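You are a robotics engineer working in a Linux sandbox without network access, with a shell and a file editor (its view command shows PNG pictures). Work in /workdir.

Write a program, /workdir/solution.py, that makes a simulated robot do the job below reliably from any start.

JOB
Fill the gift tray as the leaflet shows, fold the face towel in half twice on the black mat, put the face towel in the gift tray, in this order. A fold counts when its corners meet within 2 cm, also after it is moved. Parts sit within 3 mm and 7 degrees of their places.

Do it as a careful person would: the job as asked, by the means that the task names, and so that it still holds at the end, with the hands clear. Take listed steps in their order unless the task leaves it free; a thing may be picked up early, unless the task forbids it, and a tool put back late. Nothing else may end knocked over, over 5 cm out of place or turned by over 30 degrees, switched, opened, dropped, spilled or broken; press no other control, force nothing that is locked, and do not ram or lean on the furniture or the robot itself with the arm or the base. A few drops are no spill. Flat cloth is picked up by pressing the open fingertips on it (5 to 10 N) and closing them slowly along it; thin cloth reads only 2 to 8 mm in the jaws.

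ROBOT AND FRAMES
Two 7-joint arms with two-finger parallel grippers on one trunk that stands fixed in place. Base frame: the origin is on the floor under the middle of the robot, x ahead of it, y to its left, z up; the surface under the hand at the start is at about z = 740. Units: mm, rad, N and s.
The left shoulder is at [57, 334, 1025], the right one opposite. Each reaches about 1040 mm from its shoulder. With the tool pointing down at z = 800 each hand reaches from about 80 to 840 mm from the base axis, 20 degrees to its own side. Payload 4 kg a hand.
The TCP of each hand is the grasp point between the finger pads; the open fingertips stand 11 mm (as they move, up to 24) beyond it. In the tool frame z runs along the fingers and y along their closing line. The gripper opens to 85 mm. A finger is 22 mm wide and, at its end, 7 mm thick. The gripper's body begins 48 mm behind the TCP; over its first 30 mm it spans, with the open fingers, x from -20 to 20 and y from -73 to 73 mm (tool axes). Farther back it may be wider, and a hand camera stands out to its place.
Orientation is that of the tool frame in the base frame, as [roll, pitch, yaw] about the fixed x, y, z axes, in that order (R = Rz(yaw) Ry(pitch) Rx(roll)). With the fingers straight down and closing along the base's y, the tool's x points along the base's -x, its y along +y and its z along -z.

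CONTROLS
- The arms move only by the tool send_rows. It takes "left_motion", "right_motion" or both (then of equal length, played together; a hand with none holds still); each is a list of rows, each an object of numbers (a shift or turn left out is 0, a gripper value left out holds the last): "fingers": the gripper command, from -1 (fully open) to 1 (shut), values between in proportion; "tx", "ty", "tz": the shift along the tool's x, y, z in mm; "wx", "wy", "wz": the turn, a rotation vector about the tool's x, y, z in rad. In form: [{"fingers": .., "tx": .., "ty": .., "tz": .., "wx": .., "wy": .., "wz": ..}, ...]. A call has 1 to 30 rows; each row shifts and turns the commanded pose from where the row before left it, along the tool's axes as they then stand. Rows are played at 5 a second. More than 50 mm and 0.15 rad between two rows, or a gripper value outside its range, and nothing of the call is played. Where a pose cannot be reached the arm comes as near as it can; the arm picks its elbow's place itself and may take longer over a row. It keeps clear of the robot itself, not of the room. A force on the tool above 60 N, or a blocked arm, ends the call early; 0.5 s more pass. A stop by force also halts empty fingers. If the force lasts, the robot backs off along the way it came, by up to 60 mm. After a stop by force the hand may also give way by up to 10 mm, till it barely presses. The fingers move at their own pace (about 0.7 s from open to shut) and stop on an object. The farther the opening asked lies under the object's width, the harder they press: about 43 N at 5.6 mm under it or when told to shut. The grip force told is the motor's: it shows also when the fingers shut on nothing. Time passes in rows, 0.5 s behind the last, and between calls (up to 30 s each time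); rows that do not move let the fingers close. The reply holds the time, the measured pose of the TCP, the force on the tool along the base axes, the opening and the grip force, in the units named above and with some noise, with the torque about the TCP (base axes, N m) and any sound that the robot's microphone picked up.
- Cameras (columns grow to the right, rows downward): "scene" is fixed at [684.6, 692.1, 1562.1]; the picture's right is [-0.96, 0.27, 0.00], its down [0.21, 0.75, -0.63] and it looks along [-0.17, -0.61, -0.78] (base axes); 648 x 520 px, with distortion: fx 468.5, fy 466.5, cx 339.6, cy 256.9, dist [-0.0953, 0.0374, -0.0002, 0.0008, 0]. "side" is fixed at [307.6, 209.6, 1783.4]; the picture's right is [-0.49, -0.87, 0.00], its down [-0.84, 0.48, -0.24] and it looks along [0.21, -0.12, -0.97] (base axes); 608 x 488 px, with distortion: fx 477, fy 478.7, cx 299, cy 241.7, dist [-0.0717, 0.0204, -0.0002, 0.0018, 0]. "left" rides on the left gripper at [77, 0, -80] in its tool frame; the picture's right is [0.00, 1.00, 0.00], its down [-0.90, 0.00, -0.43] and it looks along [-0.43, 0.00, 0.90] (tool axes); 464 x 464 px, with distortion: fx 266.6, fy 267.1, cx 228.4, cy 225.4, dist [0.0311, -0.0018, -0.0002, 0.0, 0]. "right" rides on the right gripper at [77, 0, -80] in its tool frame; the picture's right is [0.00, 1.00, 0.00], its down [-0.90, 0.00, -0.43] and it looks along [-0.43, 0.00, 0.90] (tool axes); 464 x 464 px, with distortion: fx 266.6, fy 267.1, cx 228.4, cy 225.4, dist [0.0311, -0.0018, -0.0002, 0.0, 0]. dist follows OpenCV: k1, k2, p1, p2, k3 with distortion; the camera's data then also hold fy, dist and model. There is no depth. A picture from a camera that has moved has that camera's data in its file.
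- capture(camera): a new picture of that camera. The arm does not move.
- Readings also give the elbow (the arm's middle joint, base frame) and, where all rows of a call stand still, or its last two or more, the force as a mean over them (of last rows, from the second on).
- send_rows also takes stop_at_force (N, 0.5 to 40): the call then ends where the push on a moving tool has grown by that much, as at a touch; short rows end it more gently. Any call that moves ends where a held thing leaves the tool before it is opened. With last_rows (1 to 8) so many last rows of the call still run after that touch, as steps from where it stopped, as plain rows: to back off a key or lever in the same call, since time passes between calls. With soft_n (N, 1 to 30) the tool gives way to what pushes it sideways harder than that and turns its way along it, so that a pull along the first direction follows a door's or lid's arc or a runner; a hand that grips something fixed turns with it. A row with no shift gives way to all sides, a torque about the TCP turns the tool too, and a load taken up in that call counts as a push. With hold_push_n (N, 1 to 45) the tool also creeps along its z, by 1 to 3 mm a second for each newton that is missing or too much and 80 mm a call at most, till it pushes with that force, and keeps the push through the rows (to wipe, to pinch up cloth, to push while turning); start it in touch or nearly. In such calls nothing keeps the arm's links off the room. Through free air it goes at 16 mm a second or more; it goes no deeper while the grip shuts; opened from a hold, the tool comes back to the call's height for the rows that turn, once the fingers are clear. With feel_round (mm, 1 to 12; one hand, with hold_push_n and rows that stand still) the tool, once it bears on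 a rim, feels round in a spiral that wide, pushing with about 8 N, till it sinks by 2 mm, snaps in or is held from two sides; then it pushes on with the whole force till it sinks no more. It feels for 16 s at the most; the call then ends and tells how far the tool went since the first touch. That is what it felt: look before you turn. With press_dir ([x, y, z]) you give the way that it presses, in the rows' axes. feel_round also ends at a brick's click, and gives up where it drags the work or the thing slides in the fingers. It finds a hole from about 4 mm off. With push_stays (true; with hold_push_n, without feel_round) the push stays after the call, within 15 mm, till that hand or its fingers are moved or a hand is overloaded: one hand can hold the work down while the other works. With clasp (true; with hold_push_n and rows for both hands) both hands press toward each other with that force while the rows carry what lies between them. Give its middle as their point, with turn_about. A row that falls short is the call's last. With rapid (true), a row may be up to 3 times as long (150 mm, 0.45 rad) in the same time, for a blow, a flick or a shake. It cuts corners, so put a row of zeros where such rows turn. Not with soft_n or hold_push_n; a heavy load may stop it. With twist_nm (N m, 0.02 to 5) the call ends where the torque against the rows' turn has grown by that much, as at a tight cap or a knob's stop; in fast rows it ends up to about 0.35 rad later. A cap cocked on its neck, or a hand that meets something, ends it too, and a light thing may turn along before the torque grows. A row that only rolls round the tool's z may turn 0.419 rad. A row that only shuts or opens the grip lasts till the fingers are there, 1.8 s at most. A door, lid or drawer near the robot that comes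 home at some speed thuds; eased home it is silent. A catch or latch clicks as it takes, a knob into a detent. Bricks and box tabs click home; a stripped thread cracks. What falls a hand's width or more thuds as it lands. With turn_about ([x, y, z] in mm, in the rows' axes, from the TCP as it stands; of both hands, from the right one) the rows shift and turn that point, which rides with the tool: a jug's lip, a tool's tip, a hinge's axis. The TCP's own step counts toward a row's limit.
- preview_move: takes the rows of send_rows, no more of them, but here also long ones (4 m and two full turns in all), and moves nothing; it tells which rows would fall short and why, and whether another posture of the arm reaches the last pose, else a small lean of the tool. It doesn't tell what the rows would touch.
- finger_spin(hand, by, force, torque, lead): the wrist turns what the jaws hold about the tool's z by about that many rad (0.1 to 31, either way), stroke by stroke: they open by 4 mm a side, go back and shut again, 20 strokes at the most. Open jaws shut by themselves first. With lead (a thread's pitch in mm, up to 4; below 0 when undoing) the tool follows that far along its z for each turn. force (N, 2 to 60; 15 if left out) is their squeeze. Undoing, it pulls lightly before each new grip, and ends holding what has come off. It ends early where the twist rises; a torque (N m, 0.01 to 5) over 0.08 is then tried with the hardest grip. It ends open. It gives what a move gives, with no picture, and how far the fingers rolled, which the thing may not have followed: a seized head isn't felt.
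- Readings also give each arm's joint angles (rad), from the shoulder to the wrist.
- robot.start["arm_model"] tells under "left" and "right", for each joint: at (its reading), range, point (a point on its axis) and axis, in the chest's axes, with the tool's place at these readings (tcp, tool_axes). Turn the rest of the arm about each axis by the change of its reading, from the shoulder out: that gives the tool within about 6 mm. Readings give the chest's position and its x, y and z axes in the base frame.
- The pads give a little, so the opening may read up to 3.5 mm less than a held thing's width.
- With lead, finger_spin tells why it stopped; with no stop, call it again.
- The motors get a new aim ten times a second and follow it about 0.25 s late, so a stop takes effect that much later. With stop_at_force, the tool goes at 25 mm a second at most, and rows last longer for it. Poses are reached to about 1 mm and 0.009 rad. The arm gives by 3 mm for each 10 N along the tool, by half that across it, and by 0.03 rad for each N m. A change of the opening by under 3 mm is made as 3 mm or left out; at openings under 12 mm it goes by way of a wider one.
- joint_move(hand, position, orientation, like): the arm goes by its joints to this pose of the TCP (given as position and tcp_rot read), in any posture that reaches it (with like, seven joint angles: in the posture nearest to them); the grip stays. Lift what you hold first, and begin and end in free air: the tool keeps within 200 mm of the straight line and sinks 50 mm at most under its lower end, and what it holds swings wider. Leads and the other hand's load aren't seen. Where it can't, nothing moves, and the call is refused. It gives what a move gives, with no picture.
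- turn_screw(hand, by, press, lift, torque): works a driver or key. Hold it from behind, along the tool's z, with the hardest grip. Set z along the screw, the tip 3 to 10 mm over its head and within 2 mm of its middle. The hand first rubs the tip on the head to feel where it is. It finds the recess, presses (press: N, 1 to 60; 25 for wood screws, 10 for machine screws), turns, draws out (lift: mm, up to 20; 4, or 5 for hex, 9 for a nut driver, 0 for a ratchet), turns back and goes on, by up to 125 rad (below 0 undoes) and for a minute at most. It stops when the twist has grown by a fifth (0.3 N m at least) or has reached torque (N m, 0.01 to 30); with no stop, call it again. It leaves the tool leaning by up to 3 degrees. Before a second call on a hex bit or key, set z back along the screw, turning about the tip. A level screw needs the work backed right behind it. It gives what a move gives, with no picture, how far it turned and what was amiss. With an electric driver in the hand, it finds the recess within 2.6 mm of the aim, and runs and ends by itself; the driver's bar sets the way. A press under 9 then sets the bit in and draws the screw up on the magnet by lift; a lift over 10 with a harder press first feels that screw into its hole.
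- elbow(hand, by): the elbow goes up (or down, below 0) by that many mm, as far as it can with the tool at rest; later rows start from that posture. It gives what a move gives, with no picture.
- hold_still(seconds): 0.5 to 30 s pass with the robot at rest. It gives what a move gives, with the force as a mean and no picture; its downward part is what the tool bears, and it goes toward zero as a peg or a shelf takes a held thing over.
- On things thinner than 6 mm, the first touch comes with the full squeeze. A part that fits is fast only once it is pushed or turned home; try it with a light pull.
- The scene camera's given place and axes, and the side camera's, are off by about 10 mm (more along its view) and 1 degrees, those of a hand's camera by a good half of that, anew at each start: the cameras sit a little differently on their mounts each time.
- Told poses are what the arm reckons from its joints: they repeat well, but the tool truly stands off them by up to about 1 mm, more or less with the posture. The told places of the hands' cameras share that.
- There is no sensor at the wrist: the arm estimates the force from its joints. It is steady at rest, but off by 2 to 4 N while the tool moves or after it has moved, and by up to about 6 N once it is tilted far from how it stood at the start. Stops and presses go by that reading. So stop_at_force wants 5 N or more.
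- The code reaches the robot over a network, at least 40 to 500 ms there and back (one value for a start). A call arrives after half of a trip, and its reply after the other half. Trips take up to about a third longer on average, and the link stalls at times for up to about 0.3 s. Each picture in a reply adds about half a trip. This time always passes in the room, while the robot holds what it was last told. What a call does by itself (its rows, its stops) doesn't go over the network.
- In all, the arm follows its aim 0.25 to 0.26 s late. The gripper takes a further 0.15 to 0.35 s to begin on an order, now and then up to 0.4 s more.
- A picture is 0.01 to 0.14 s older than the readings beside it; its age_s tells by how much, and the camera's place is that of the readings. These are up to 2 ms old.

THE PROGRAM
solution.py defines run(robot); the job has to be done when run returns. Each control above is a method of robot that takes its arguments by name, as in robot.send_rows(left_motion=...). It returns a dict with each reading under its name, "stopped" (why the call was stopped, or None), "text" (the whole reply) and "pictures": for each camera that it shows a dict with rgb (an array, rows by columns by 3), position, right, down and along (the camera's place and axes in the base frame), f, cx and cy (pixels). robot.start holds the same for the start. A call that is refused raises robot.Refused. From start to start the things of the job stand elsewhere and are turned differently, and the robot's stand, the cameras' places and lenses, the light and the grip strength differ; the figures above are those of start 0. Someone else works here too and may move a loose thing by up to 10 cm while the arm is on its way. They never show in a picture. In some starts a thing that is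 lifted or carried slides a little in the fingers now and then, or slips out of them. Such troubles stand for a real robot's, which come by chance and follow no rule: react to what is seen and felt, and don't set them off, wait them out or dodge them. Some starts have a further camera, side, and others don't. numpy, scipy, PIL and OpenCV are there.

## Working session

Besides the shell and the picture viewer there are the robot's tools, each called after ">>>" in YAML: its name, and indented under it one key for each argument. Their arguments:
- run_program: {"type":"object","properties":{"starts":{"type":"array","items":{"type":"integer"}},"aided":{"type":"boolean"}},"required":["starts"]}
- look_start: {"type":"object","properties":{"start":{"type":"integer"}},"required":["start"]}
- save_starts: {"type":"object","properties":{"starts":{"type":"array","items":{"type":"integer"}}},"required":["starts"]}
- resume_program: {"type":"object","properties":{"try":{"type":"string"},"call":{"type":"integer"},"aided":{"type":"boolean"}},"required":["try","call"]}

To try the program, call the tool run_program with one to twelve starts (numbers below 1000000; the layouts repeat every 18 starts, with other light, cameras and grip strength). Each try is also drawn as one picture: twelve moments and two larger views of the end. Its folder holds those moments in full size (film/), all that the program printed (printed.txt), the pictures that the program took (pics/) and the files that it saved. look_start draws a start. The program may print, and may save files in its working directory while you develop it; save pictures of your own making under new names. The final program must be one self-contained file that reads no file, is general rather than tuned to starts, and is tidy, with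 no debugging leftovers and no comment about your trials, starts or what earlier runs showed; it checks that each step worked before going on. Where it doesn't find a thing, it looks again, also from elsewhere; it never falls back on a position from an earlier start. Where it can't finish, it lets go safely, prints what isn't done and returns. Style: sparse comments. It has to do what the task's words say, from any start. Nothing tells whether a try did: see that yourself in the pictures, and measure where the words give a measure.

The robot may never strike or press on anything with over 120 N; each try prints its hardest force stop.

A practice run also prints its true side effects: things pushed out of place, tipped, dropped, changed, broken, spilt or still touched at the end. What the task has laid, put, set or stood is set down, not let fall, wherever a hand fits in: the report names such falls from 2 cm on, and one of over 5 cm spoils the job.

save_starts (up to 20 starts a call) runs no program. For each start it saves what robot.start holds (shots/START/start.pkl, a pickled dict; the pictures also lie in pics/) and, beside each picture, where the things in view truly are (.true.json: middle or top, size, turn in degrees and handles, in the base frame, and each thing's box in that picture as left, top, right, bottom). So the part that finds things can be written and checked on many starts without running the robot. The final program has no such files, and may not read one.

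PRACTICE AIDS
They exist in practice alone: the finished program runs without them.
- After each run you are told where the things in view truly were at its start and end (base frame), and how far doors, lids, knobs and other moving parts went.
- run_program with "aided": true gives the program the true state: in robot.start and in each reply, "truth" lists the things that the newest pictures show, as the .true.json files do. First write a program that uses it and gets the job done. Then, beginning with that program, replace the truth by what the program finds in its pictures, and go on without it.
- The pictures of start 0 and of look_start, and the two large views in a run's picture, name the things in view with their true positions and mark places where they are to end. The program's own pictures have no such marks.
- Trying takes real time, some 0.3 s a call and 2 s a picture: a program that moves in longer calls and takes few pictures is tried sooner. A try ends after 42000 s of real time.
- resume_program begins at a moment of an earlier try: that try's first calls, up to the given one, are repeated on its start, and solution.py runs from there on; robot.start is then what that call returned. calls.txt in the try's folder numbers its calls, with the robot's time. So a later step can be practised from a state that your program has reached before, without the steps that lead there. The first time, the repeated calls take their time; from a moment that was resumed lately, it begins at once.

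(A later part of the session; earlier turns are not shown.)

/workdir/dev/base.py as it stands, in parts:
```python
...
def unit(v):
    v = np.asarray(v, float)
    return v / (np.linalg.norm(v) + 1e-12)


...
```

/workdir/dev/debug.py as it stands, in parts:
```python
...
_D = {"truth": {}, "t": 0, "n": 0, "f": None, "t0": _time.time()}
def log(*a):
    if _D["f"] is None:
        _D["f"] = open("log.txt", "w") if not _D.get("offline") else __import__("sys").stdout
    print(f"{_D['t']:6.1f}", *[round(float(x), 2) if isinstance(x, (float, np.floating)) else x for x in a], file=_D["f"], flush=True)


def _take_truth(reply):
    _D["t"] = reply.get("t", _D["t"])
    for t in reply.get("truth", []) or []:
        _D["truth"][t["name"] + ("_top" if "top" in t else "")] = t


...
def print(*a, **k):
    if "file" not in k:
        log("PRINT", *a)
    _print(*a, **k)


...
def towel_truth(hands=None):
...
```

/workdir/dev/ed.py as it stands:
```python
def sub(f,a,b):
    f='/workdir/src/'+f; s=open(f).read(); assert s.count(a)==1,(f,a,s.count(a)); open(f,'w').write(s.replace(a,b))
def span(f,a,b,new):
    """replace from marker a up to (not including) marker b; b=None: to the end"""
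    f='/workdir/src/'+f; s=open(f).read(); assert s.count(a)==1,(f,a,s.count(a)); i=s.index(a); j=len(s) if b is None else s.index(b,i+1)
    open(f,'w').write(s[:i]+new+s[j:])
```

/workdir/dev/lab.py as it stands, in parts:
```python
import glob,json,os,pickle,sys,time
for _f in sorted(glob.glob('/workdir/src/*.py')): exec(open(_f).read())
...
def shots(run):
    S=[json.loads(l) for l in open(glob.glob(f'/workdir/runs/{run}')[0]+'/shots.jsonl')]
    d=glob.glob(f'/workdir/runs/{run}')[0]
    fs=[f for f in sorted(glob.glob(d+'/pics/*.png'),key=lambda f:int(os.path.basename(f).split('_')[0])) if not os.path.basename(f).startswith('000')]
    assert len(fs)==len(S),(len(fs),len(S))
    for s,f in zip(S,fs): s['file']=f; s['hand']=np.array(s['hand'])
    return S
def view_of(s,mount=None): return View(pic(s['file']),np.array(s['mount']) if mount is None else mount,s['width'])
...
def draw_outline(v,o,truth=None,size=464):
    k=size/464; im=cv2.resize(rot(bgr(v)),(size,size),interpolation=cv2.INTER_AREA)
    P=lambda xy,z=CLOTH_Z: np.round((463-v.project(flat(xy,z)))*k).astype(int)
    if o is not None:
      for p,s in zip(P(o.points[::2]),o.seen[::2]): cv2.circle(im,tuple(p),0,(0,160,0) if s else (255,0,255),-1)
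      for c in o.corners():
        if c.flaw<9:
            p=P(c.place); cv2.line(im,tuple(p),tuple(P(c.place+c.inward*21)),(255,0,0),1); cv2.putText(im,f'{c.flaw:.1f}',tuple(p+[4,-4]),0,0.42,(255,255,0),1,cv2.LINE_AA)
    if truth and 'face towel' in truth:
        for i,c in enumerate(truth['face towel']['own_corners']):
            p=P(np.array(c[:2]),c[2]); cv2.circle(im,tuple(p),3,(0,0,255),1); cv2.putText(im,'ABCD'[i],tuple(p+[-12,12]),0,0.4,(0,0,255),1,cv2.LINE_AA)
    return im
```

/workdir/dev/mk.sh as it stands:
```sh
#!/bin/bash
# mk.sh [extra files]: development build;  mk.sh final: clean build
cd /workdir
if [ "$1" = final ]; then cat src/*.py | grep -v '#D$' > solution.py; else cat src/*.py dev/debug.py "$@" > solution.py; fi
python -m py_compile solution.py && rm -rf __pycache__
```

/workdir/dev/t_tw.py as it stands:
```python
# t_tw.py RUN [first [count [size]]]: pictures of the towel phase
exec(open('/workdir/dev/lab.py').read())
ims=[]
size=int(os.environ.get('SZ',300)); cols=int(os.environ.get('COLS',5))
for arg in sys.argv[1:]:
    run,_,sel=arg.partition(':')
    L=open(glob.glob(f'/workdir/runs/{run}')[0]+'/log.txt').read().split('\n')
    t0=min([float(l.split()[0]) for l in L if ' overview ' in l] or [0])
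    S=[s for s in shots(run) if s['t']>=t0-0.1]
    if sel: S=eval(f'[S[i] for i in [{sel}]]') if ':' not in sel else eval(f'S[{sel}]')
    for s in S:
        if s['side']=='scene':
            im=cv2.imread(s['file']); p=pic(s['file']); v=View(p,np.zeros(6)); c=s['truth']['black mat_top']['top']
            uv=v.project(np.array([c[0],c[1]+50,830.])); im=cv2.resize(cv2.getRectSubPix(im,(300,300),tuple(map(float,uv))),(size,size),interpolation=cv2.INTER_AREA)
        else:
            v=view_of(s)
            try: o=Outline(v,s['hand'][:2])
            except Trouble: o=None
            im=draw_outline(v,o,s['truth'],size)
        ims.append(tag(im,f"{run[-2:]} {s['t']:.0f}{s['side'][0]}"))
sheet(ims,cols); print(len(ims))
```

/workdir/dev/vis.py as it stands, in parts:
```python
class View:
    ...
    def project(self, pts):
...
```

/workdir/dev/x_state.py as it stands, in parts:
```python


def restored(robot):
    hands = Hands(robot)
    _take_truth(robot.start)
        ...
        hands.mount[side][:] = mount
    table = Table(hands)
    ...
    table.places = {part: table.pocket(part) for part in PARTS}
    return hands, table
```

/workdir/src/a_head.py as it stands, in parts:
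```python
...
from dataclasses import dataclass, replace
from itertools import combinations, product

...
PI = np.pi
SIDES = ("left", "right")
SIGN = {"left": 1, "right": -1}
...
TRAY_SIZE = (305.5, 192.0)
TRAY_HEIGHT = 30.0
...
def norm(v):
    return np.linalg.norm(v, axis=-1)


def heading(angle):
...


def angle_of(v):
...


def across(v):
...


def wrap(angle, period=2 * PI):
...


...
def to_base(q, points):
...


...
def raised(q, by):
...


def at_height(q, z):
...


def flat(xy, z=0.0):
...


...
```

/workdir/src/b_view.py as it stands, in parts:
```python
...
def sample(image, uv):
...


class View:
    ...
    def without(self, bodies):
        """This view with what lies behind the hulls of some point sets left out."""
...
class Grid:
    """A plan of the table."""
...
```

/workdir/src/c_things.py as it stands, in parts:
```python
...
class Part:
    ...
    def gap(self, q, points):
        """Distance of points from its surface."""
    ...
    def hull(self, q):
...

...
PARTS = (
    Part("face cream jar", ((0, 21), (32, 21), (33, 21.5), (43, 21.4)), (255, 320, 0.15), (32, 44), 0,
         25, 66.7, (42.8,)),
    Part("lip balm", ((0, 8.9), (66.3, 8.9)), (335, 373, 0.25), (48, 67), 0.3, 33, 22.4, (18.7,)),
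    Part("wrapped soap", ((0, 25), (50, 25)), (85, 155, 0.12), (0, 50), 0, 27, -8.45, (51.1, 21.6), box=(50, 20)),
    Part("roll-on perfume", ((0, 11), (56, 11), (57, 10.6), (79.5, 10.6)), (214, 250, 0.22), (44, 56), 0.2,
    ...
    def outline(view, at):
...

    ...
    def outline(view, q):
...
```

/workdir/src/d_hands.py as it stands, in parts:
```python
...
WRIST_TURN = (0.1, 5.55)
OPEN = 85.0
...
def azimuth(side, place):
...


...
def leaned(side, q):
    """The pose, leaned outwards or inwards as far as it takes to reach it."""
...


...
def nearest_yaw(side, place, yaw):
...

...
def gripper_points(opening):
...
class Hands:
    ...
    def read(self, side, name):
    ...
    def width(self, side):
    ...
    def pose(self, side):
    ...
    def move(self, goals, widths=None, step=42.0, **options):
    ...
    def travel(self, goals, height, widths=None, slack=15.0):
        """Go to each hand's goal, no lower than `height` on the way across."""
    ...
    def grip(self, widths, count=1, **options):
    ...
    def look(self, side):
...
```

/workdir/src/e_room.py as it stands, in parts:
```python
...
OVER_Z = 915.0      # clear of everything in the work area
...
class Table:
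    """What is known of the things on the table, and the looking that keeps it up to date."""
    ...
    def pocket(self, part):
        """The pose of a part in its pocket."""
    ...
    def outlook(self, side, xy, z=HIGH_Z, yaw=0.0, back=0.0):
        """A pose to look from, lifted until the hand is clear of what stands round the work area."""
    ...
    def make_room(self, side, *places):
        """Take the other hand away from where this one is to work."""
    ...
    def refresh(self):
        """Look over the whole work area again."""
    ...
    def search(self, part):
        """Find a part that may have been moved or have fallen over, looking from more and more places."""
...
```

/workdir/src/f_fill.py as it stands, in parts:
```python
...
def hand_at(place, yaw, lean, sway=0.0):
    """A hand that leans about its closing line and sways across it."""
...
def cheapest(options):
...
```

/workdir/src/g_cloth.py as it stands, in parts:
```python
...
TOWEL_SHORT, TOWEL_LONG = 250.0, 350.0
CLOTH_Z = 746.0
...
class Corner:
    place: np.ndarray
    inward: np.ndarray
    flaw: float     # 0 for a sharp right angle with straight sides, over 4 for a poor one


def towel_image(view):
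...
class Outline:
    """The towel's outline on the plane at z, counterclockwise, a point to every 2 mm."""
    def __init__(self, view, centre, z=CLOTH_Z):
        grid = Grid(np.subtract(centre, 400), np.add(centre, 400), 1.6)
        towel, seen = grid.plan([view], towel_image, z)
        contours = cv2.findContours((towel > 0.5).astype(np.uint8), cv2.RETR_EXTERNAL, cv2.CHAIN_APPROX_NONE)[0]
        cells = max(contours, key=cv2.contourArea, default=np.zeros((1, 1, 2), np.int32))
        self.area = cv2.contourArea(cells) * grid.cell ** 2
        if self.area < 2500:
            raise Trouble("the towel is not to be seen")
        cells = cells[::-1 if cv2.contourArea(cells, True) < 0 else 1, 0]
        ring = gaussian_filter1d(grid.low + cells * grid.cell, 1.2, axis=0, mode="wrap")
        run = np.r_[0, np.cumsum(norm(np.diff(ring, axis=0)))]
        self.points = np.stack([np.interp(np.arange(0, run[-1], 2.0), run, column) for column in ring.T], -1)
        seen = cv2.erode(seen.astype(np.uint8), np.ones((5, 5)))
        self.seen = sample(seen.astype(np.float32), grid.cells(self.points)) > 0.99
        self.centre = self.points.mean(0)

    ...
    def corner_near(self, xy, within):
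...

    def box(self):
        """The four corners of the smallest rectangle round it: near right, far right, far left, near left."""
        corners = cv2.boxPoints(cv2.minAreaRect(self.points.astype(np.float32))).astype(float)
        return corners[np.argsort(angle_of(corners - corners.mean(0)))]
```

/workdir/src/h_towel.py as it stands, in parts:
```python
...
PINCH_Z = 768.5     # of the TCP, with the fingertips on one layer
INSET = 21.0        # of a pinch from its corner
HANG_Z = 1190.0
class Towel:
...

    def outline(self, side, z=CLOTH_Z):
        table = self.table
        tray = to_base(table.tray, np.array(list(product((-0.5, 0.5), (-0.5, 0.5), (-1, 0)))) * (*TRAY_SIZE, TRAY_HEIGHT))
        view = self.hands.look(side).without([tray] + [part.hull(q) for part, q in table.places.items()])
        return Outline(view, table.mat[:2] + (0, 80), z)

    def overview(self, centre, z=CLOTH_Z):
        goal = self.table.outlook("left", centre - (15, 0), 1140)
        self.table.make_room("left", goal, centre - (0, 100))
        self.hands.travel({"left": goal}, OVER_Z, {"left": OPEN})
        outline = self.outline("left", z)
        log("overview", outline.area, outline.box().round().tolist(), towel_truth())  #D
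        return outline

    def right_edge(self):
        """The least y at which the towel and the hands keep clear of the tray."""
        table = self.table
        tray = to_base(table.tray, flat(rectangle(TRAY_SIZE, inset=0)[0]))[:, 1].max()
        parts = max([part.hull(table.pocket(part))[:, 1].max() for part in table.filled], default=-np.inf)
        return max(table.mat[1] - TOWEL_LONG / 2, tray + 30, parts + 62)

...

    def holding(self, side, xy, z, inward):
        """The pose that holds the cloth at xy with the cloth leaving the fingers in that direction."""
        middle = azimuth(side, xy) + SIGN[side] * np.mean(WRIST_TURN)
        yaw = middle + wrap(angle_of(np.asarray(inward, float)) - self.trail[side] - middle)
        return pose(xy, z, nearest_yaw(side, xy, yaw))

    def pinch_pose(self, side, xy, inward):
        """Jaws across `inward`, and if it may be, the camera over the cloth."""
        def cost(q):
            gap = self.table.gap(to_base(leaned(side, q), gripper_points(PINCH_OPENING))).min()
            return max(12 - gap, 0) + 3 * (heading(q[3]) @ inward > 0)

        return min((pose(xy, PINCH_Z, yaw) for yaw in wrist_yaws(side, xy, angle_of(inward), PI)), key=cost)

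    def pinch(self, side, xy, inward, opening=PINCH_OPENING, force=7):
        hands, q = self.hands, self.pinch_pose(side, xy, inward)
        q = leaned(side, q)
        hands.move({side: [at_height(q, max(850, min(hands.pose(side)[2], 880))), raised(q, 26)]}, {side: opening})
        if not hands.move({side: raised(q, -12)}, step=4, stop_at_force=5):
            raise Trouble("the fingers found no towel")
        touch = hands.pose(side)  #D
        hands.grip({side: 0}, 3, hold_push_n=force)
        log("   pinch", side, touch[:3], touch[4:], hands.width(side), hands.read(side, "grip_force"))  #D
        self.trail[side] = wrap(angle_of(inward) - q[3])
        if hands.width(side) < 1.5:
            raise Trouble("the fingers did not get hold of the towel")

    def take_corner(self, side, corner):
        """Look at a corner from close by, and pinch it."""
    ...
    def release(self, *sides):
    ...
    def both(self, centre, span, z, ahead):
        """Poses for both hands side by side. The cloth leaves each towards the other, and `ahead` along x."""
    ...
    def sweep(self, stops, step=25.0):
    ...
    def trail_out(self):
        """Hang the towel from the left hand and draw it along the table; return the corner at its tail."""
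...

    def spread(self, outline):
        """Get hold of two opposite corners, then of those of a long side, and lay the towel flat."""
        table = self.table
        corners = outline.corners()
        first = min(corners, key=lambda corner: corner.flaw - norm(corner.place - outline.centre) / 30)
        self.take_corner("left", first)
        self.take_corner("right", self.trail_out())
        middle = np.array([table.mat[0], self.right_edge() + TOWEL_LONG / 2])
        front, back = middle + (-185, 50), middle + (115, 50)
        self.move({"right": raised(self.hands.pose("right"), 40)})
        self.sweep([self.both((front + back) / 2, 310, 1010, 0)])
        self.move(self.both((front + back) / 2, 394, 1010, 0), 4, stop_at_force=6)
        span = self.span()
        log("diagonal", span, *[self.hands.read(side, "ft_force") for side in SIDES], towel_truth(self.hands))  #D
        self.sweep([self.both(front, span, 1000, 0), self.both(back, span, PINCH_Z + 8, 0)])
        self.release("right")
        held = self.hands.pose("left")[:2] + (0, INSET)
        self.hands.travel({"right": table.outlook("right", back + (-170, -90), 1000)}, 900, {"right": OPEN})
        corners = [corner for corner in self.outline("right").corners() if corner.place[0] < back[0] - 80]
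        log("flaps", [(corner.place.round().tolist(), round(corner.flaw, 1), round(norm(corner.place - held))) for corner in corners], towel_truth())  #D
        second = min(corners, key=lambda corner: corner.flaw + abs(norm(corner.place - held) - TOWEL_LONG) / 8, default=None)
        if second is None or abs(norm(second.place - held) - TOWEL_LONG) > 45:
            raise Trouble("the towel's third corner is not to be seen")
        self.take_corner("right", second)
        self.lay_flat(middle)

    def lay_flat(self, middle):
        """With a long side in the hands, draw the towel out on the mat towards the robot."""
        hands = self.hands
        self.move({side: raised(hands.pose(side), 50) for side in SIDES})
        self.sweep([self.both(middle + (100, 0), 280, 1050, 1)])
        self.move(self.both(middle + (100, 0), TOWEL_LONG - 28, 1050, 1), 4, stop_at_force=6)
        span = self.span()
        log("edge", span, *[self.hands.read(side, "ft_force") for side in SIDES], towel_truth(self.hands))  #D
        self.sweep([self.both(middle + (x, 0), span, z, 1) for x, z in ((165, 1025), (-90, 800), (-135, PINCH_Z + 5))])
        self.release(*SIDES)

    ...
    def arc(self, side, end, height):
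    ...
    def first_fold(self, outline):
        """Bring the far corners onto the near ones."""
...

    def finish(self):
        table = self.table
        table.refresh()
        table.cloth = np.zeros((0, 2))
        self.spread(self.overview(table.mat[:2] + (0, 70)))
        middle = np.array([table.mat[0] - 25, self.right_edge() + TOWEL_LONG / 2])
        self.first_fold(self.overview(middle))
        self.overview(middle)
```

```bash
cd /workdir; tail -8 runs/010_start2/calls.txt | cut -c1-200; cat > dev/state.py <<'E'
# state.py RUN [time]: writes dev/x_state.py, the table as that run knew it
import sys,json,re
d='/workdir/runs/'+sys.argv[1]; T=float(sys.argv[2]) if len(sys.argv)>2 else 1e9
mount={}
for l in open(d+'/shots.jsonl'):
    s=json.loads(l)
    if s['side']!='scene': mount[s['side']]=s['mount']
vec=lambda l:[float(x) for x in re.search(r'\[([^]]*)\]',l).group(1).split()]
L=[l for l in open(d+'/log.txt') if l.strip() and re.match(r' *\d+\.\d ',l) and float(l.split()[0])<=T]
mat=vec([l for l in L if ' calibrated ' in l][-1]); tray=vec([l for l in L if ' tray [' in l][-1])
open('/workdir/dev/x_state.py','w').write(f'''

def restored(robot):
    hands = Hands(robot)
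    _take_truth(robot.start)
    for side, mount in {mount}.items():
        hands.mount[side][:] = mount
    table = Table(hands)
    table.mat, table.tray, table.filled = np.array({mat}), np.array({tray}), list(PARTS)
    table.places = {{part: table.pocket(part) for part in PARTS}}
    return hands, table
''')
E
python dev/state.py 010_start2; cat > dev/x_pinch.py <<'E'

def run(robot):
    hands, table = restored(robot)
    towel = Towel(table)
    side = "right"
    def show(tag):
        log("    ", tag, hands.pose(side)[:3], "w", hands.width(side), hands.read(side, "grip_force"), hands.read(side, "ft_force"))
    first = True
    for inset, opening, force, count in ((21, 36, 7, 3), (28, 36, 7, 3), (28, 36, 7, 1), (28, 36, 7, 10), (28, 36, 0, 3), (28, 44, 7, 3), (28, 28, 7, 3), (28, 36, 10, 3)):
        hands.travel({side: at_height(hands.pose(side), 880)}, 880, {side: OPEN})
        c = towel.outline(side).corner_near(np.array([347., 70]), 40)
        log("TEST", inset, opening, force, count, c)
        q = towel.pinch_pose(side, c.place + inset * c.inward, c.inward)
        hands.move({side: raised(q, 20)}, {side: opening})
        hands.move({side: raised(q, -12)}, step=4, stop_at_force=5)
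        show("touch")
        try:
            hands.grip({side: 0}, count, **({"hold_push_n": force} if force else {}))
            show("shut")
            if first:
                log(hands.readings["text"])
            first = False
            hands.grip({side: 0}, 1, **({"hold_push_n": force} if force else {}))
            show("shut2")
            hands.move({side: raised(q, 12)})
            show("lift")
        except Trouble as t:
            log(t)
        hands.move({side: raised(q, 5)})
        hands.grip({side: 45}, 3)
E
dev/mk.sh dev/x_state.py dev/x_pinch.py
```

```text
269 591.0 s send_rows
270 591.2 s capture
271 596.6 s send_rows
272 596.7 s capture
273 598.5 s send_rows
274 601.0 s send_rows
275 608.5 s send_rows
276 609.5 s send_rows
```

>>> resume_program:
  try: "010_start2"
  call: 272
  aided: true

```text
start 2: the program ran to its end; ended at 720 s after 72 calls; force stops 0; side effects: gt towel is still touched; picture: runs/011_start2/film.png
truly, at the start (base frame, mm): gift tray middle [440.0, -274.0, 757.0], turned -68.0 degrees; face cream jar middle [258.0, 226.0, 762.0], turned 107.0 degrees; serum bottle middle [610.0, 88.0, 784.0], turned 80.0 degrees; wrapped soap middle [486.0, 246.0, 765.0], turned -91.0 degrees; lip balm middle [695.0, 143.0, 773.0], turned -59.0 degrees; roll-on perfume middle [684.0, 216.0, 780.0], turned -34.0 degrees; face towel middle [419.0, 46.0, 761.0], its own corners [[342.0, 9.0, 745.0], [441.0, -55.0, 748.0], [524.0, 168.0, 746.0], [299.0, 73.0, 745.0]], 36% lying open; black mat top [425.0, -20.0, 742.0], turned 90.0 degrees; gift tray top [410.0, -286.0, 746.0], turned 112.0 degrees; gift tray leaflet middle [768.0, -112.0, 873.0], turned -94.0 degrees; saddle hook middle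 [356.0, 385.0, 771.0], turned -90.0 degrees; rack post middle [505.0, 405.0, 818.0], turned 90.0 degrees; saddle hook middle [356.0, 430.0, 771.0], turned -90.0 degrees; beige foundation bottle middle [488.0, -555.0, 776.0], turned -90.0 degrees; cream foundation bottle middle [554.0, -555.0, 776.0], turned -90.0 degrees; hook holder middle [377.0, 430.0, 760.0], turned -90.0 degrees
truly, at the end (base frame, mm): gift tray middle [440.0, -274.0, 757.0], turned -68.0 degrees; face cream jar middle [525.0, -168.0, 777.0], turned -142.0 degrees; serum bottle middle [578.0, -300.0, 797.0], turned -138.0 degrees; wrapped soap middle [553.0, -237.0, 779.0], turned 113.0 degrees; lip balm middle [541.0, -209.0, 788.0], turned 35.0 degrees; roll-on perfume middle [564.0, -267.0, 794.0], turned -9.0 degrees; face towel middle [465.0, 142.0, 748.0], its own corners [[495.0, -80.0, 754.0], [328.0, 92.0, 746.0], [539.0, 355.0, 763.0], [342.0, 219.0, 744.0]], 58% lying open; black mat top [425.0, -20.0, 742.0], turned 90.0 degrees; gift tray top [410.0, -286.0, 746.0], turned 112.0 degrees; rack post middle [505.0, 405.0, 818.0], turned 90.0 degrees; rack post middle [505.0, 475.0, 818.0], turned 90.0 degrees; saddle hook middle [356.0, 385.0, 771.0], turned -90.0 degrees; hook holder middle [377.0, 430.0, 760.0], turned -90.0 degrees; saddle hook middle [356.0, 430.0, 771.0], turned -90.0 degrees; saddle hook middle [356.0, 475.0, 771.0], turned -90.0 degrees; hook rack base middle [465.0, 675.0, 751.0], turned -90.0 degrees
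```

```bash
cd /workdir; cut -c1-330 runs/011_start2/log.txt | grep -v "STOP" | sed -E 's/ +/ /g'
```

```text
 597.9 TEST 21 36 7 3 <347,70 @11 f0.9>
 602.3 touch [367.8 74.5 768.9] w 37.0 0.9 [-0.2 -1.1 1.6]
 606.3 shut [369. 76.5 769.4] w 0.0 29.9 [0. 0.6 8. ]
 606.3 t: 606.3
left_position: [539.2, 336.8, 776.3]
left_tcp_rot: [3.14, 0.003, -1.572]
left_ft_force: [-0.6, 0.6, 0.9]
left_mean force: [-0.7, 0.73, 0.84]
left_torque: [-0.31, 0.05, 0.03]
left_grip_width: 3.6
left_grip_force: 36.5
left_joint angles: [0.145, 0.754, 0.246, 1.737, -0.264, 0.686, 1.815]
left_elbow: [347.0, 294.1, 1331.0]
right_position: [369.0, 76.5, 769.4]
right_tcp_rot: [-3.138, -0.004, 0.204]
right_ft_force: [0.0, 0.6, 8.0]
right_mean force: [0.61, 0.58, 7.16]
right_torque: [-0.09, 0.12, -0.02]
right_grip_width: 0.0
right_grip_force: 29.9
right_joint angles: [1.246, 0.857, 0.545, 1.637, -0.574, 0.808, -0.246]
right_elbow: [168.1, -28.1, 1297.9]
right joints allow a turn about the tool's z of: [3.142, -4.538]
chest position: [-0.1, 0.1, 1024.8]
chest axes: [[1.0, 0.0, 0.0001], [0.0, 1.0, 0.0], [-0.0001, 0.0, 1.0]]
 607.2 shut2 [369. 76.5 769.4] w 0.0 29.1 [0. 0.5 8. ]
 608.1 it slipped out of the fingers
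 613.3 TEST 28 36 7 3 <345,77 @6 f1.9>
 617.7 touch [373. 80.4 768.5] w 36.3 0.4 [ 0.1 -1.6 1.1]
 624.7 shut [374.1 81.9 769.2] w 4.3 9.6 [ 1.3 -1.4 6.2]
 625.6 shut2 [374.1 81.9 769.2] w 4.3 10.6 [ 1.3 -1.4 6.3]
 626.6 lift [371.8 78.9 775.8] w 4.0 9.8 [ 2. 0.2 -1.5]
 631.4 TEST 28 36 7 1 <340,78 @6 f2.3>
 635.2 touch [368.1 81.9 768.8] w 36.0 0.5 [-0.6 -0.3 0.7]
 640.9 shut [369.1 82.4 769. ] w 4.3 10.3 [0.1 0.1 6.9]
 641.7 shut2 [369.1 82.4 769. ] w 4.3 9.8 [0.2 0. 6.9]
 642.8 lift [367.2 81. 776.2] w 4.3 9.3 [ 0.7 0.4 -1.6]
 647.5 TEST 28 36 7 10 <339,80 @6 f3.0>
 651.5 touch [367.1 83.9 768.8] w 36.0 0.2 [-1.3 -1.2 1.1]
 656.1 shut [367.8 84.4 768.9] w 3.6 36.0 [-0.1 -0.5 7. ]
 657.0 shut2 [367.8 84.4 768.9] w 3.6 36.7 [-0.1 -0.5 7.1]
 658.0 lift [366. 81.6 775.7] w 3.6 36.6 [ 1.6 1.2 -2.4]
 662.8 TEST 28 36 0 3 <335,82 @5 f2.9>
 666.6 touch [363. 84.9 768.5] w 36.3 0.1 [ 0.4 -0.7 1.9]
 669.6 shut [363.4 85.8 769.5] w 3.6 36.9 [1.4 0.4 1.6]
 670.4 shut2 [363.3 85.6 769.5] w 3.6 37.3 [1.4 0.5 1.6]
 671.5 lift [362.7 84.1 778.9] w 3.6 36.8 [ 1.1 0. -1.7]
 676.2 TEST 28 44 7 3 <334,85 @4 f2.8>
 680.2 touch [362.1 87.5 767.5] w 44.9 0.2 [ 0. -0.1 0.1]
 683.0 shut [363.8 90.2 769.1] w 4.0 36.9 [0.3 0.7 6.5]
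 683.9 shut2 [363.8 90.2 769.1] w 4.0 36.8 [0.3 0.7 6.9]
 684.9 lift [360.8 85.4 774.6] w 4.0 36.4 [ 1.6 2. -1.7]
 689.7 TEST 28 28 7 3 <330,87 @3 f2.9>
 694.0 touch [357.9 89.7 769.6] w 28.1 0.1 [-0.7 -1.8 0.9]
 696.7 shut [358.8 90.5 769.4] w 3.3 36.7 [ 0.9 -0.9 6.3]
 697.5 shut2 [358.8 90.4 769.3] w 3.3 36.5 [ 1.3 -0.1 7.5]
 698.6 lift [357.2 88.2 775.5] w 2.6 36.5 [ 0.6 -0.1 -3.2]
 703.3 TEST 28 36 10 3 <327,89 @3 f4.4>
 707.7 touch [355.8 91. 768.5] w 36.3 0.5 [-0.3 -0.5 0.9]
 715.1 shut [356.9 92.2 768.9] w 5.0 10.5 [-0.6 -1.6 10.2]
 716.0 shut2 [356.9 92.2 768.9] w 5.0 10.8 [-0.7 -1.6 10.3]
 717.0 lift [353.6 89.1 773.5] w 4.3 8.4 [ 0.7 0.4 -3.1]
```

```bash
cd /workdir && python - <<'E'
exec(open('/workdir/dev/ed.py').read())
sub('h_towel.py','INSET = 21.0 ','INSET = 28.0 ')
sub('h_towel.py','hands.grip({side: 0}, 3, hold_push_n=force)','hands.grip({side: 0}, int(opening / 3.6), hold_push_n=force)')
sub('h_towel.py','TOWEL_LONG - 28, 1050, 1)','TOWEL_LONG - 1.35 * INSET, 1050, 1)')
E
cat >> dev/debug.py <<'E'


def side_look(towel, side, xy, yaw, z=850, lean=0.6):
    """dev: an oblique picture of the cloth at xy"""
    q = hand_at(np.r_[np.asarray(xy) - 150 * heading(yaw), z], nearest_yaw(side, xy, yaw), lean)
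    towel.hands.travel({side: q}, 900, {side: OPEN}, 80)
    towel.hands.look(side)
    towel.hands.move({side: at_height(q, 950) * [1, 1, 1, 1, 0, 0]}, slack=80)
E
cat > dev/x_t1.py <<'E'

def run(robot):
    hands, table = restored(robot)
    towel = Towel(table)
    towel.trail["left"] = -PI
    middle = np.array([table.mat[0], towel.right_edge() + TOWEL_LONG / 2])
    towel.take_corner("right", Corner(np.array([347., 70]), heading(0.19), 0))
    towel.lay_flat(middle)
    middle = middle - (25, 0)
    towel.first_fold(towel.overview(middle))
    o = towel.overview(middle)
    side_look(towel, "left", middle - (60, -60), 0.3)
    box = o.box()
    left, right = box[2:].mean(0), box[:2].mean(0)
    inward = unit(right - left)
    log("CALL", _D["n"])
    q = towel.pinch_pose("left", left + 22 * inward, inward)
    hands.travel({"left": at_height(q, 880)}, 880)
    towel.pinch("left", left + 22 * inward, inward, 44)
    end = pose(right - 22 * inward, PINCH_Z + 14, hands.pose("left")[3])
    path = towel.arc("left", end, 130)
    towel.move({"left": path[:3]}, 20)
    log("half", towel_truth(hands))
    towel.move({"left": path[3:]}, 20)
    log("folding", towel_truth(hands))
    towel.release("left")
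    towel.overview(middle)
    side_look(towel, "left", middle - (60, 60), 0.3)
E
dev/mk.sh dev/x_state.py dev/x_t1.py
```

```text
(no output)
```

>>> resume_program:
  try: "010_start2"
  call: 272
  aided: true

```text
start 2: the program crashed; ended at 633 s after 15 calls; force stops 0; side effects: none; picture: runs/012_start2/film.png
truly, at the start (base frame, mm): gift tray middle [440.0, -274.0, 757.0], turned -68.0 degrees; face cream jar middle [258.0, 226.0, 762.0], turned 107.0 degrees; serum bottle middle [610.0, 88.0, 784.0], turned 80.0 degrees; wrapped soap middle [486.0, 246.0, 765.0], turned -91.0 degrees; lip balm middle [695.0, 143.0, 773.0], turned -59.0 degrees; roll-on perfume middle [684.0, 216.0, 780.0], turned -34.0 degrees; face towel middle [419.0, 46.0, 761.0], its own corners [[342.0, 9.0, 745.0], [441.0, -55.0, 748.0], [524.0, 168.0, 746.0], [299.0, 73.0, 745.0]], 36% lying open; black mat top [425.0, -20.0, 742.0], turned 90.0 degrees; gift tray top [410.0, -286.0, 746.0], turned 112.0 degrees; gift tray leaflet middle [768.0, -112.0, 873.0], turned -94.0 degrees; saddle hook middle [356.0, 385.0, 771.0], turned -90.0 degrees; rack post middle [505.0, 405.0, 818.0], turned 90.0 degrees; saddle hook middle [356.0, 430.0, 771.0], turned -90.0 degrees; beige foundation bottle middle [488.0, -555.0, 776.0], turned -90.0 degrees; cream foundation bottle middle [554.0, -555.0, 776.0], turned -90.0 degrees; hook holder middle [377.0, 430.0, 760.0], turned -90.0 degrees
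truly, at the end (base frame, mm): gift tray middle [440.0, -274.0, 757.0], turned -68.0 degrees; face cream jar middle [525.0, -168.0, 777.0], turned -142.0 degrees; serum bottle middle [578.0, -300.0, 797.0], turned -138.0 degrees; wrapped soap middle [553.0, -237.0, 779.0], turned 113.0 degrees; lip balm middle [541.0, -209.0, 788.0], turned 35.0 degrees; roll-on perfume middle [564.0, -267.0, 794.0], turned -9.0 degrees; face towel middle [357.0, 43.0, 750.0], its own corners [[516.0, -116.0, 752.0], [271.0, -80.0, 745.0], [290.0, 266.0, 753.0], [324.0, 37.0, 745.0]], 50% lying open; black mat top [425.0, -20.0, 742.0], turned 90.0 degrees; gift tray top [410.0, -286.0, 746.0], turned 112.0 degrees; yellow nail polish middle [356.0, -555.0, 774.0], turned -90.0 degrees; blue nail polish middle [422.0, -555.0, 774.0], turned -90.0 degrees; lipstick cap middle [290.0, -555.0, 760.0], turned 90.0 degrees; beige foundation bottle middle [488.0, -555.0, 776.0], turned -90.0 degrees; lipstick cap middle [356.0, -620.0, 760.0], turned 90.0 degrees; teal nail polish middle [422.0, -620.0, 774.0], turned -90.0 degrees; cream foundation bottle middle [554.0, -555.0, 776.0], turned -90.0 degrees
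Traceback (most recent call last):
  File "solution.py", line 1686, in run
    towel.first_fold(towel.overview(middle))
    ~~~~~~~~~~~~~~~~^^^^^^^^^^^^^^^^^^^^^^^^
  File "solution.py", line 1535, in first_fold
    raise Trouble("the towel does not lie flat")
<run_path>.Trouble: the towel does not lie flat
```

```bash
cd /workdir; cut -c1-260 runs/012_start2/log.txt | sed -E 's/ +/ /g'; cut -c1-150 runs/012_start2/moves.txt | sed -E 's/ +/ /g' | sed -n '6,20p'; sed -i 's/t0=min(\[float(l.split()\[0\]) for l in L if . overview . in l\] or \[0\])/t0=min([float(l.split()[0]) for l in L if " overview " in l] or [0]) if any("calibrated" in l for l in L) else 0/' dev/t_tw.py; ls runs/012_start2/pics runs/012_start2/film; SZ=400 COLS=3 python dev/t_tw.py 012_start2
```

```text
 597.9 corner right <347,70 @11 f0.0> <347,70 @11 f1.1> nearest B off [-1. -1.] z 745.0
 608.1 pinch right [374.8 76. 769. ] [-0. 0.] 2.6 36.4
 614.7 edge 311.1 [-0.7 -0.7 1.5] [-0.8 0.8 -1.9] TRUE [[565,-117,837],[520,-81,1001],[513,259,1037],[494,33,941]] open 0.22 top 1037.0 sides [174,342,246,196]
 633.0 overview 45173.76 [[342.0, -213.0], [520.0, -118.0], [309.0, 275.0], [132.0, 180.0]] TRUE [[516,-116,752],[271,-80,745],[290,266,753],[324,37,745]] open 0.5 top 764.0 sides [248,347,232,246]
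 633.0 flat [None, <522,-120 @144 f6.9>, <290,266 @-81 f8.3>, None]
6 609.4 right [374.6 75.2 814.7 -2.94 0. -0. ] miss [-1.5 -2.2 -4.8 -0. -0. -0.01] w 2.6 37.3 F [1.1, -0.4, -2.2] j7 -0.291 {} 
7 613.0 left [ 524.3 230.7 1049.7 2.36 -0. 0. ] miss [-0.36 0.27 -0.3 -0. -0. 0. ] w 3.6 37.0 F [-0.7, 0.7, 1.0] j7 0.752 {} 
7 613.0 right [ 524.6 -50. 1050.3 -2.36 -0. 0. ] miss [-0.06 -0.43 0.3 -0. -0. 0. ] w 1.7 37.0 F [-1.7, -0.9, -2.1] j7 0.447 {}
8 614.7 left [ 525.4 246. 1050.4 2.36 -0. 0. ] miss [ 0.74 -0.53 0.4 -0. -0. 0. ] w 3.6 36.7 F [-0.7, -0.7, 1.5] j7 0.785 {'st
8 614.7 right [ 524.5 -65.1 1049.6 -2.35 0. -0. ] miss [-0.16 0.57 -0.4 0. 0. -0. ] w 1.7 37.0 F [-0.8, 0.8, -1.9] j7 0.473 {'s
9 619.8 left [289.6 244.1 772.6 2.36 -0.04 0.02] miss [-0.06 -1.89 -0.9 0. 0.01 -0. ] w 3.6 37.3 F [-0.9, -1.1, 0.4] j7 0.958 {} 
9 619.8 right [288.6 -64.3 773.8 -2.36 -0. 0. ] miss [-1.06 0.82 0.3 -0. -0. 0. ] w 1.7 37.2 F [1.6, -0.9, 0.2] j7 0.421 {} 
10 621.8 left [289.6 244.4 772.7 2.36 -0.04 0.02] miss [0. 0.3 0.1 0. 0. 0. ] w 44.6 0.1 F [-1.0, -0.1, 0.0] j7 0.96 {} 
10 621.8 right [288.7 -64.6 773.8 -2.36 -0. 0. ] miss [ 0.1 -0.3 0. 0. 0. 0. ] w 44.9 0.1 F [1.5, -1.7, -0.1] j7 0.421 {} 
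11 623.9 left [290.2 244.9 892.9 2.36 -0.04 0.01] miss [ 0.6 0.5 0.2 0. -0. -0. ] w 44.9 0.0 F [0.3, 1.3, -0.2] j7 0.571 {} 
11 623.9 right [288.2 -64.3 893.7 -2.36 -0. 0. ] miss [-0.5 0.3 -0.1 0. 0. 0. ] w 44.9 0.1 F [-1.2, -0.8, -0.2] j7 0.202 {} 
12 628.3 right [ 354.9 -339.7 1060. -0.13 0. 0. ] miss [ 0.24 -0.13 0. -0. 0. 0. ] w 44.9 0.1 F [-0.1, 0.3, -0.8] j7 2.985 {}
13 633.0 left [ 385.1 90. 1139.4 -0. -0. 0. ] miss [ 0.44 -0.43 -0.6 -0. -0. 0. ] w 85.1 0.1 F [-2.0, 1.5, 1.4] j7 2.576 {} 
runs/012_start2/film:
00_597s.png
01_597s.png
02_597s.png
03_615s.png
04_615s.png
05_615s.png
06_615s.png
07_615s.png
08_615s.png
09_633s.png
10_633s.png
11_633s.png

runs/012_start2/pics:
318_right.json
318_right.png
320_right.json
320_right.png
327_scene.json
327_scene.png
333_left.json
333_left.pngTraceback (most recent call last):
  File "/workdir/dev/t_tw.py", line 9, in <module>
    S=[s for s in shots(run) if s['t']>=t0-0.1]
                  ~~~~~^^^^^
  File "<string>", line 24, in shots
AssertionError: (4, 3)
```

View /workdir/view/a.png

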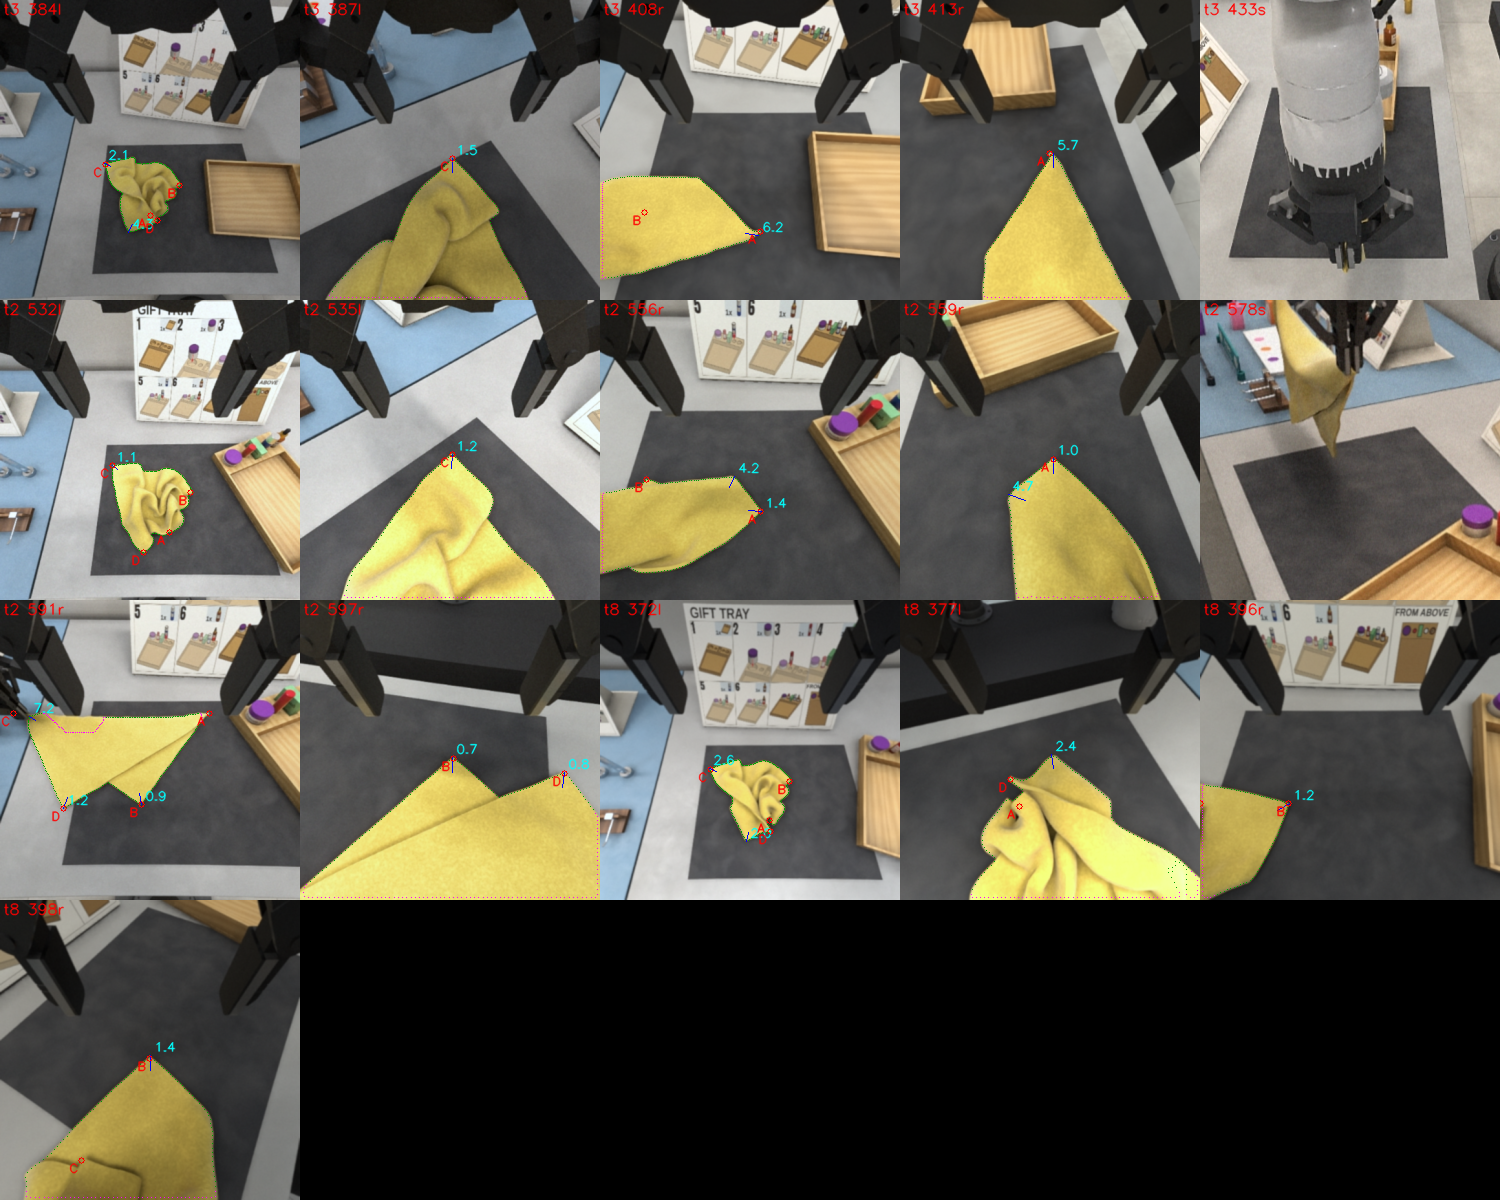

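```bash
cd /workdir && sed -i 's/    assert len(fs)==len(S),(len(fs),len(S))/    fs=fs[-len(S):]/' dev/lab.py; rm view/a.png; SZ=400 COLS=3 python dev/t_tw.py 012_start2
```

```text
3
```

View /workdir/view/a.png

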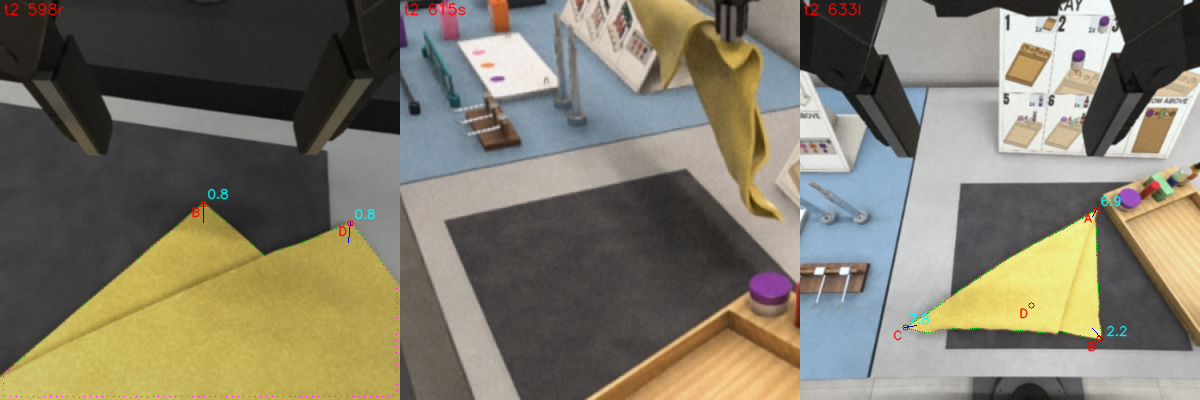

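```bash
cd /workdir && python - <<'E'
exec(open('/workdir/dev/ed.py').read())
sub('g_cloth.py','''        grid = Grid(np.subtract(centre, 400)''','''        self.view, self.z = view, z
        grid = Grid(np.subtract(centre, 400)''')
sub('g_cloth.py','''    def box(self):''','''    def edge_share(self, start, end):
        """How much of the way between two places runs along an edge of the cloth that is in view."""
        way = unit(end - start)
        along, aside = np.arange(40, norm(end - start) - 40, 3.0), np.arange(-16, 16.1, 1.0)
        uv = self.view.project(flat(start + along[:, None, None] * way + aside[:, None] * across(way), self.z + 3))
        shade = gaussian_filter1d(np.log(sample(self.view.rgb, uv).sum(-1) + 0.1), 1.5, axis=0)
        slope = np.abs(shade[:, 3:] - shade[:, :-3])
        seen = sample(self.view.clear, uv).min(1) > 0.99
        total = 0 * slope[0]
        for row in np.minimum(slope[seen] / 0.1, 1):
            total = np.maximum(total, maximum_filter1d(total, 3) - 0.3) + row
        return total.max() / max(seen.sum(), 40)

    def box(self):''')
E
cat > dev/t_e.py <<'E'
exec(open('/workdir/dev/lab.py').read())
for run,t in (('010_start2',591),('012_start2',633)):
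    s=min(shots(run),key=lambda s:abs(s['t']-t)); v=view_of(s); o=Outline(v,s['hand'][:2])
    c=np.array(s['truth']['face towel']['own_corners'])[:,:2]
    print({'ABCD'[i]+'ABCD'[j]:round(float(o.edge_share(c[i],c[j])),2) for i,j in combinations(range(4),2)})
E
python dev/t_e.py; sed -n '264,269p' runs/010_start2/calls.txt; tail -14 runs/010_start2/moves.txt | head -9 | cut -c1-70
```

```text
{'AB': 1.0, 'AC': 0.97, 'AD': 0.99, 'BC': 0.32, 'BD': 0.19, 'CD': 0.97}
{'AB': 1.0, 'AC': 0.98, 'AD': 0.15, 'BC': 0.96, 'BD': 0.23, 'CD': 0.42}
264 578.0 s send_rows
265 578.1 s capture
266 583.5 s send_rows
267 585.5 s send_rows
268 587.6 s send_rows
269 591.0 s send_rows
263 574.9 right [ 390.1   -15.5  1010.2    -1.57    0.      0.01] miss
264 578.0 left [ 389.6   338.3  1010.      1.57   -0.      0.  ] miss 
264 578.0 right [ 390.8   -56.1  1009.4    -1.57   -0.     -0.  ] miss
265 583.5 left [539.4  336.9  776.     1.57  -0.     0.  ] miss [-0.26
265 583.5 right [540.   -57.   777.    -1.57   0.    -0.  ] miss [ 0.3
266 585.5 right [540.   -56.8  777.1   -1.57   0.    -0.  ] miss [0.  
267 587.6 right [539.5  -56.3  897.1   -1.57   0.    -0.  ] miss [-0.5
268 591.0 right [369.7   49.5  999.7    0.01  -0.     0.  ] miss [ 0.0
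270 596.6 right [367.4   74.6  880.6   -2.95   0.    -0.  ] miss [-0.0
```

```bash
cd /workdir && python - <<'E'
exec(open('/workdir/dev/ed.py').read())
sub('a_head.py','import combinations, product','import permutations, product')
span('h_towel.py','    def outline(self, side','    def right_edge','''    def outline(self, side, z=CLOTH_Z):
        table = self.table
        tray = to_base(table.tray, np.array(list(product((-0.5, 0.5), (-0.5, 0.5), (-1, 0)))) * (*TRAY_SIZE, TRAY_HEIGHT))
        hidden = [tray] + [part.hull(q) for part, q in table.places.items()]
        hidden += [to_base(self.hands.pose(other), gripper_points(10)[:-24]) for other in self.trail if other != side]
        return Outline(self.hands.look(side).without(hidden), table.mat[:2] + (0, 80), z)

    def overview(self, centre, height=1140.0):
        goal = self.table.outlook("left", centre - (15, 0), height)
        if not self.trail:
            self.table.make_room("left", goal, centre - (0, 100))
        self.hands.travel({"left": goal}, OVER_Z, {"left": OPEN}, 80)
        outline = self.outline("left")
        log("overview", outline.area, outline.box().round().astype(int).tolist(), outline.corners()[:5], towel_truth())  #D
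        return outline

''')
span('h_towel.py','    def holding(self','    def pinch_pose','''    def holding(self, side, xy, z, inward):
        """The pose that holds the cloth at xy with the cloth leaving the fingers in that direction."""
        near = self.hands.pose(side)[3] if len(self.trail) > 1 else azimuth(side, xy) + SIGN[side] * np.mean(WRIST_TURN)
        q = pose(xy, z, nearest_yaw(side, xy, near + wrap(angle_of(np.asarray(inward, float)) - self.trail[side] - near)))
        while q[2] < OVER_Z and self.table.gap(to_base(leaned(side, q), gripper_points(45))).min() < 5:
            q = raised(q, 5)
        return q

''')
span('h_towel.py','    def spread(self, outline):','    def lay_flat','''    def lay_diagonal(self, outline):
        """Get hold of two opposite corners and lay the towel down between them; the right hand keeps its hold."""
        table = self.table
        first = min(outline.corners(), key=lambda corner: corner.flaw - norm(corner.place - outline.centre) / 30)
        self.take_corner("left", first)
        self.take_corner("right", self.trail_out())
        span = np.hypot(TOWEL_LONG, TOWEL_SHORT) - 2 * INSET + 4
        y = min(self.right_edge() + 40 + span, table.mat[1] + 305) - span / 2
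        front, middle, back = (np.array([table.mat[0] + x, y]) for x in (-175, -35, 115))
        self.move({"right": raised(self.hands.pose("right"), 40)})
        self.sweep([self.both(middle, span - 70, 1010, 0)])
        self.move(self.both(middle, span, 1010, 0), 4, stop_at_force=6)
        span = self.span()
        log("diagonal", span, *[self.hands.read(side, "ft_force") for side in SIDES], towel_truth(self.hands))  #D
        self.sweep([self.both(front, span, 1000, 0), self.both(back, span, PINCH_Z + 8, 0)])
        self.release("left")
        return self.overview(back + (-125, 60), 1060)

    def long_side(self, outline):
        """For each hand a corner of a long side that nothing covers, or None."""
        corners = [corner for corner in outline.corners() if corner.flaw < 14]
        for side, trail in self.trail.items():
            q = self.hands.pose(side)
            corners.append(Corner(q[:2] - INSET * heading(q[3] + trail), heading(q[3] + trail), 0.0, side))
        options = []
        for left, right in permutations(corners, 2):
            way = left.place - right.place
            if way[1] > 150 and (off := abs(norm(way) - TOWEL_LONG)) < 28:
                share = outline.edge_share(left.place, right.place)
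                log("   side", left, right, off, share)  #D
                if share > 0.7:
                    options.append(((left.flaw + right.flaw) / 60 + off / 150 - share, {"left": left, "right": right}))
        return cheapest(options)[1]

''')
sub('h_towel.py','''    def lay_flat(self, middle):
        """With a long side in the hands, draw the towel out on the mat towards the robot."""
        hands = self.hands
''','''    def lay_flat(self, corners, middle):
        """Take a long side by its corners and draw the towel out on the mat towards the robot."""
        hands = self.hands
        for side in SIDES:
            if corners[side].held_by != side:
                if side in self.trail:
                    self.release(side)
                self.take_corner(side, corners[side])
''')
sub('h_towel.py','TOWEL_LONG - 1.35 * INSET','TOWEL_LONG - 1.3 * INSET')
sub('g_cloth.py','over 4 for a poor one\n','over 4 for a poor one\n    held_by: str = None\n')
span('h_towel.py','    def finish(self):',None,'''    def finish(self):
        table = self.table
        table.refresh()
        table.cloth = np.zeros((0, 2))
        middle = np.array([table.mat[0], self.right_edge() + TOWEL_LONG / 2])
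        self.lay_flat(self.long_side(self.lay_diagonal(self.overview(table.mat[:2] + (0, 70)))), middle)
        self.first_fold(self.overview(middle - (25, 0)))
        self.overview(middle)
''')
s=open('/workdir/dev/x_t1.py').read()
s=s.replace('''    towel.trail["left"] = -PI
''','''    towel.trail.update(left=-PI, right=PI)
''').replace('''    towel.take_corner("right", Corner(np.array([347., 70]), heading(0.19), 0))
    towel.lay_flat(middle)
''','''    towel.release("left")
    towel.lay_flat(towel.long_side(towel.overview(np.array([415., 200]), 1060)), middle)
''')
open('/workdir/dev/x_t1.py','w').write(s)
E
sed -i 's/^import glob,json,os,pickle,sys,time/import glob,json,os,pickle,sys,time\nfrom itertools import combinations/' dev/lab.py; dev/mk.sh dev/x_state.py dev/x_t1.py
```

```text
(no output)
```

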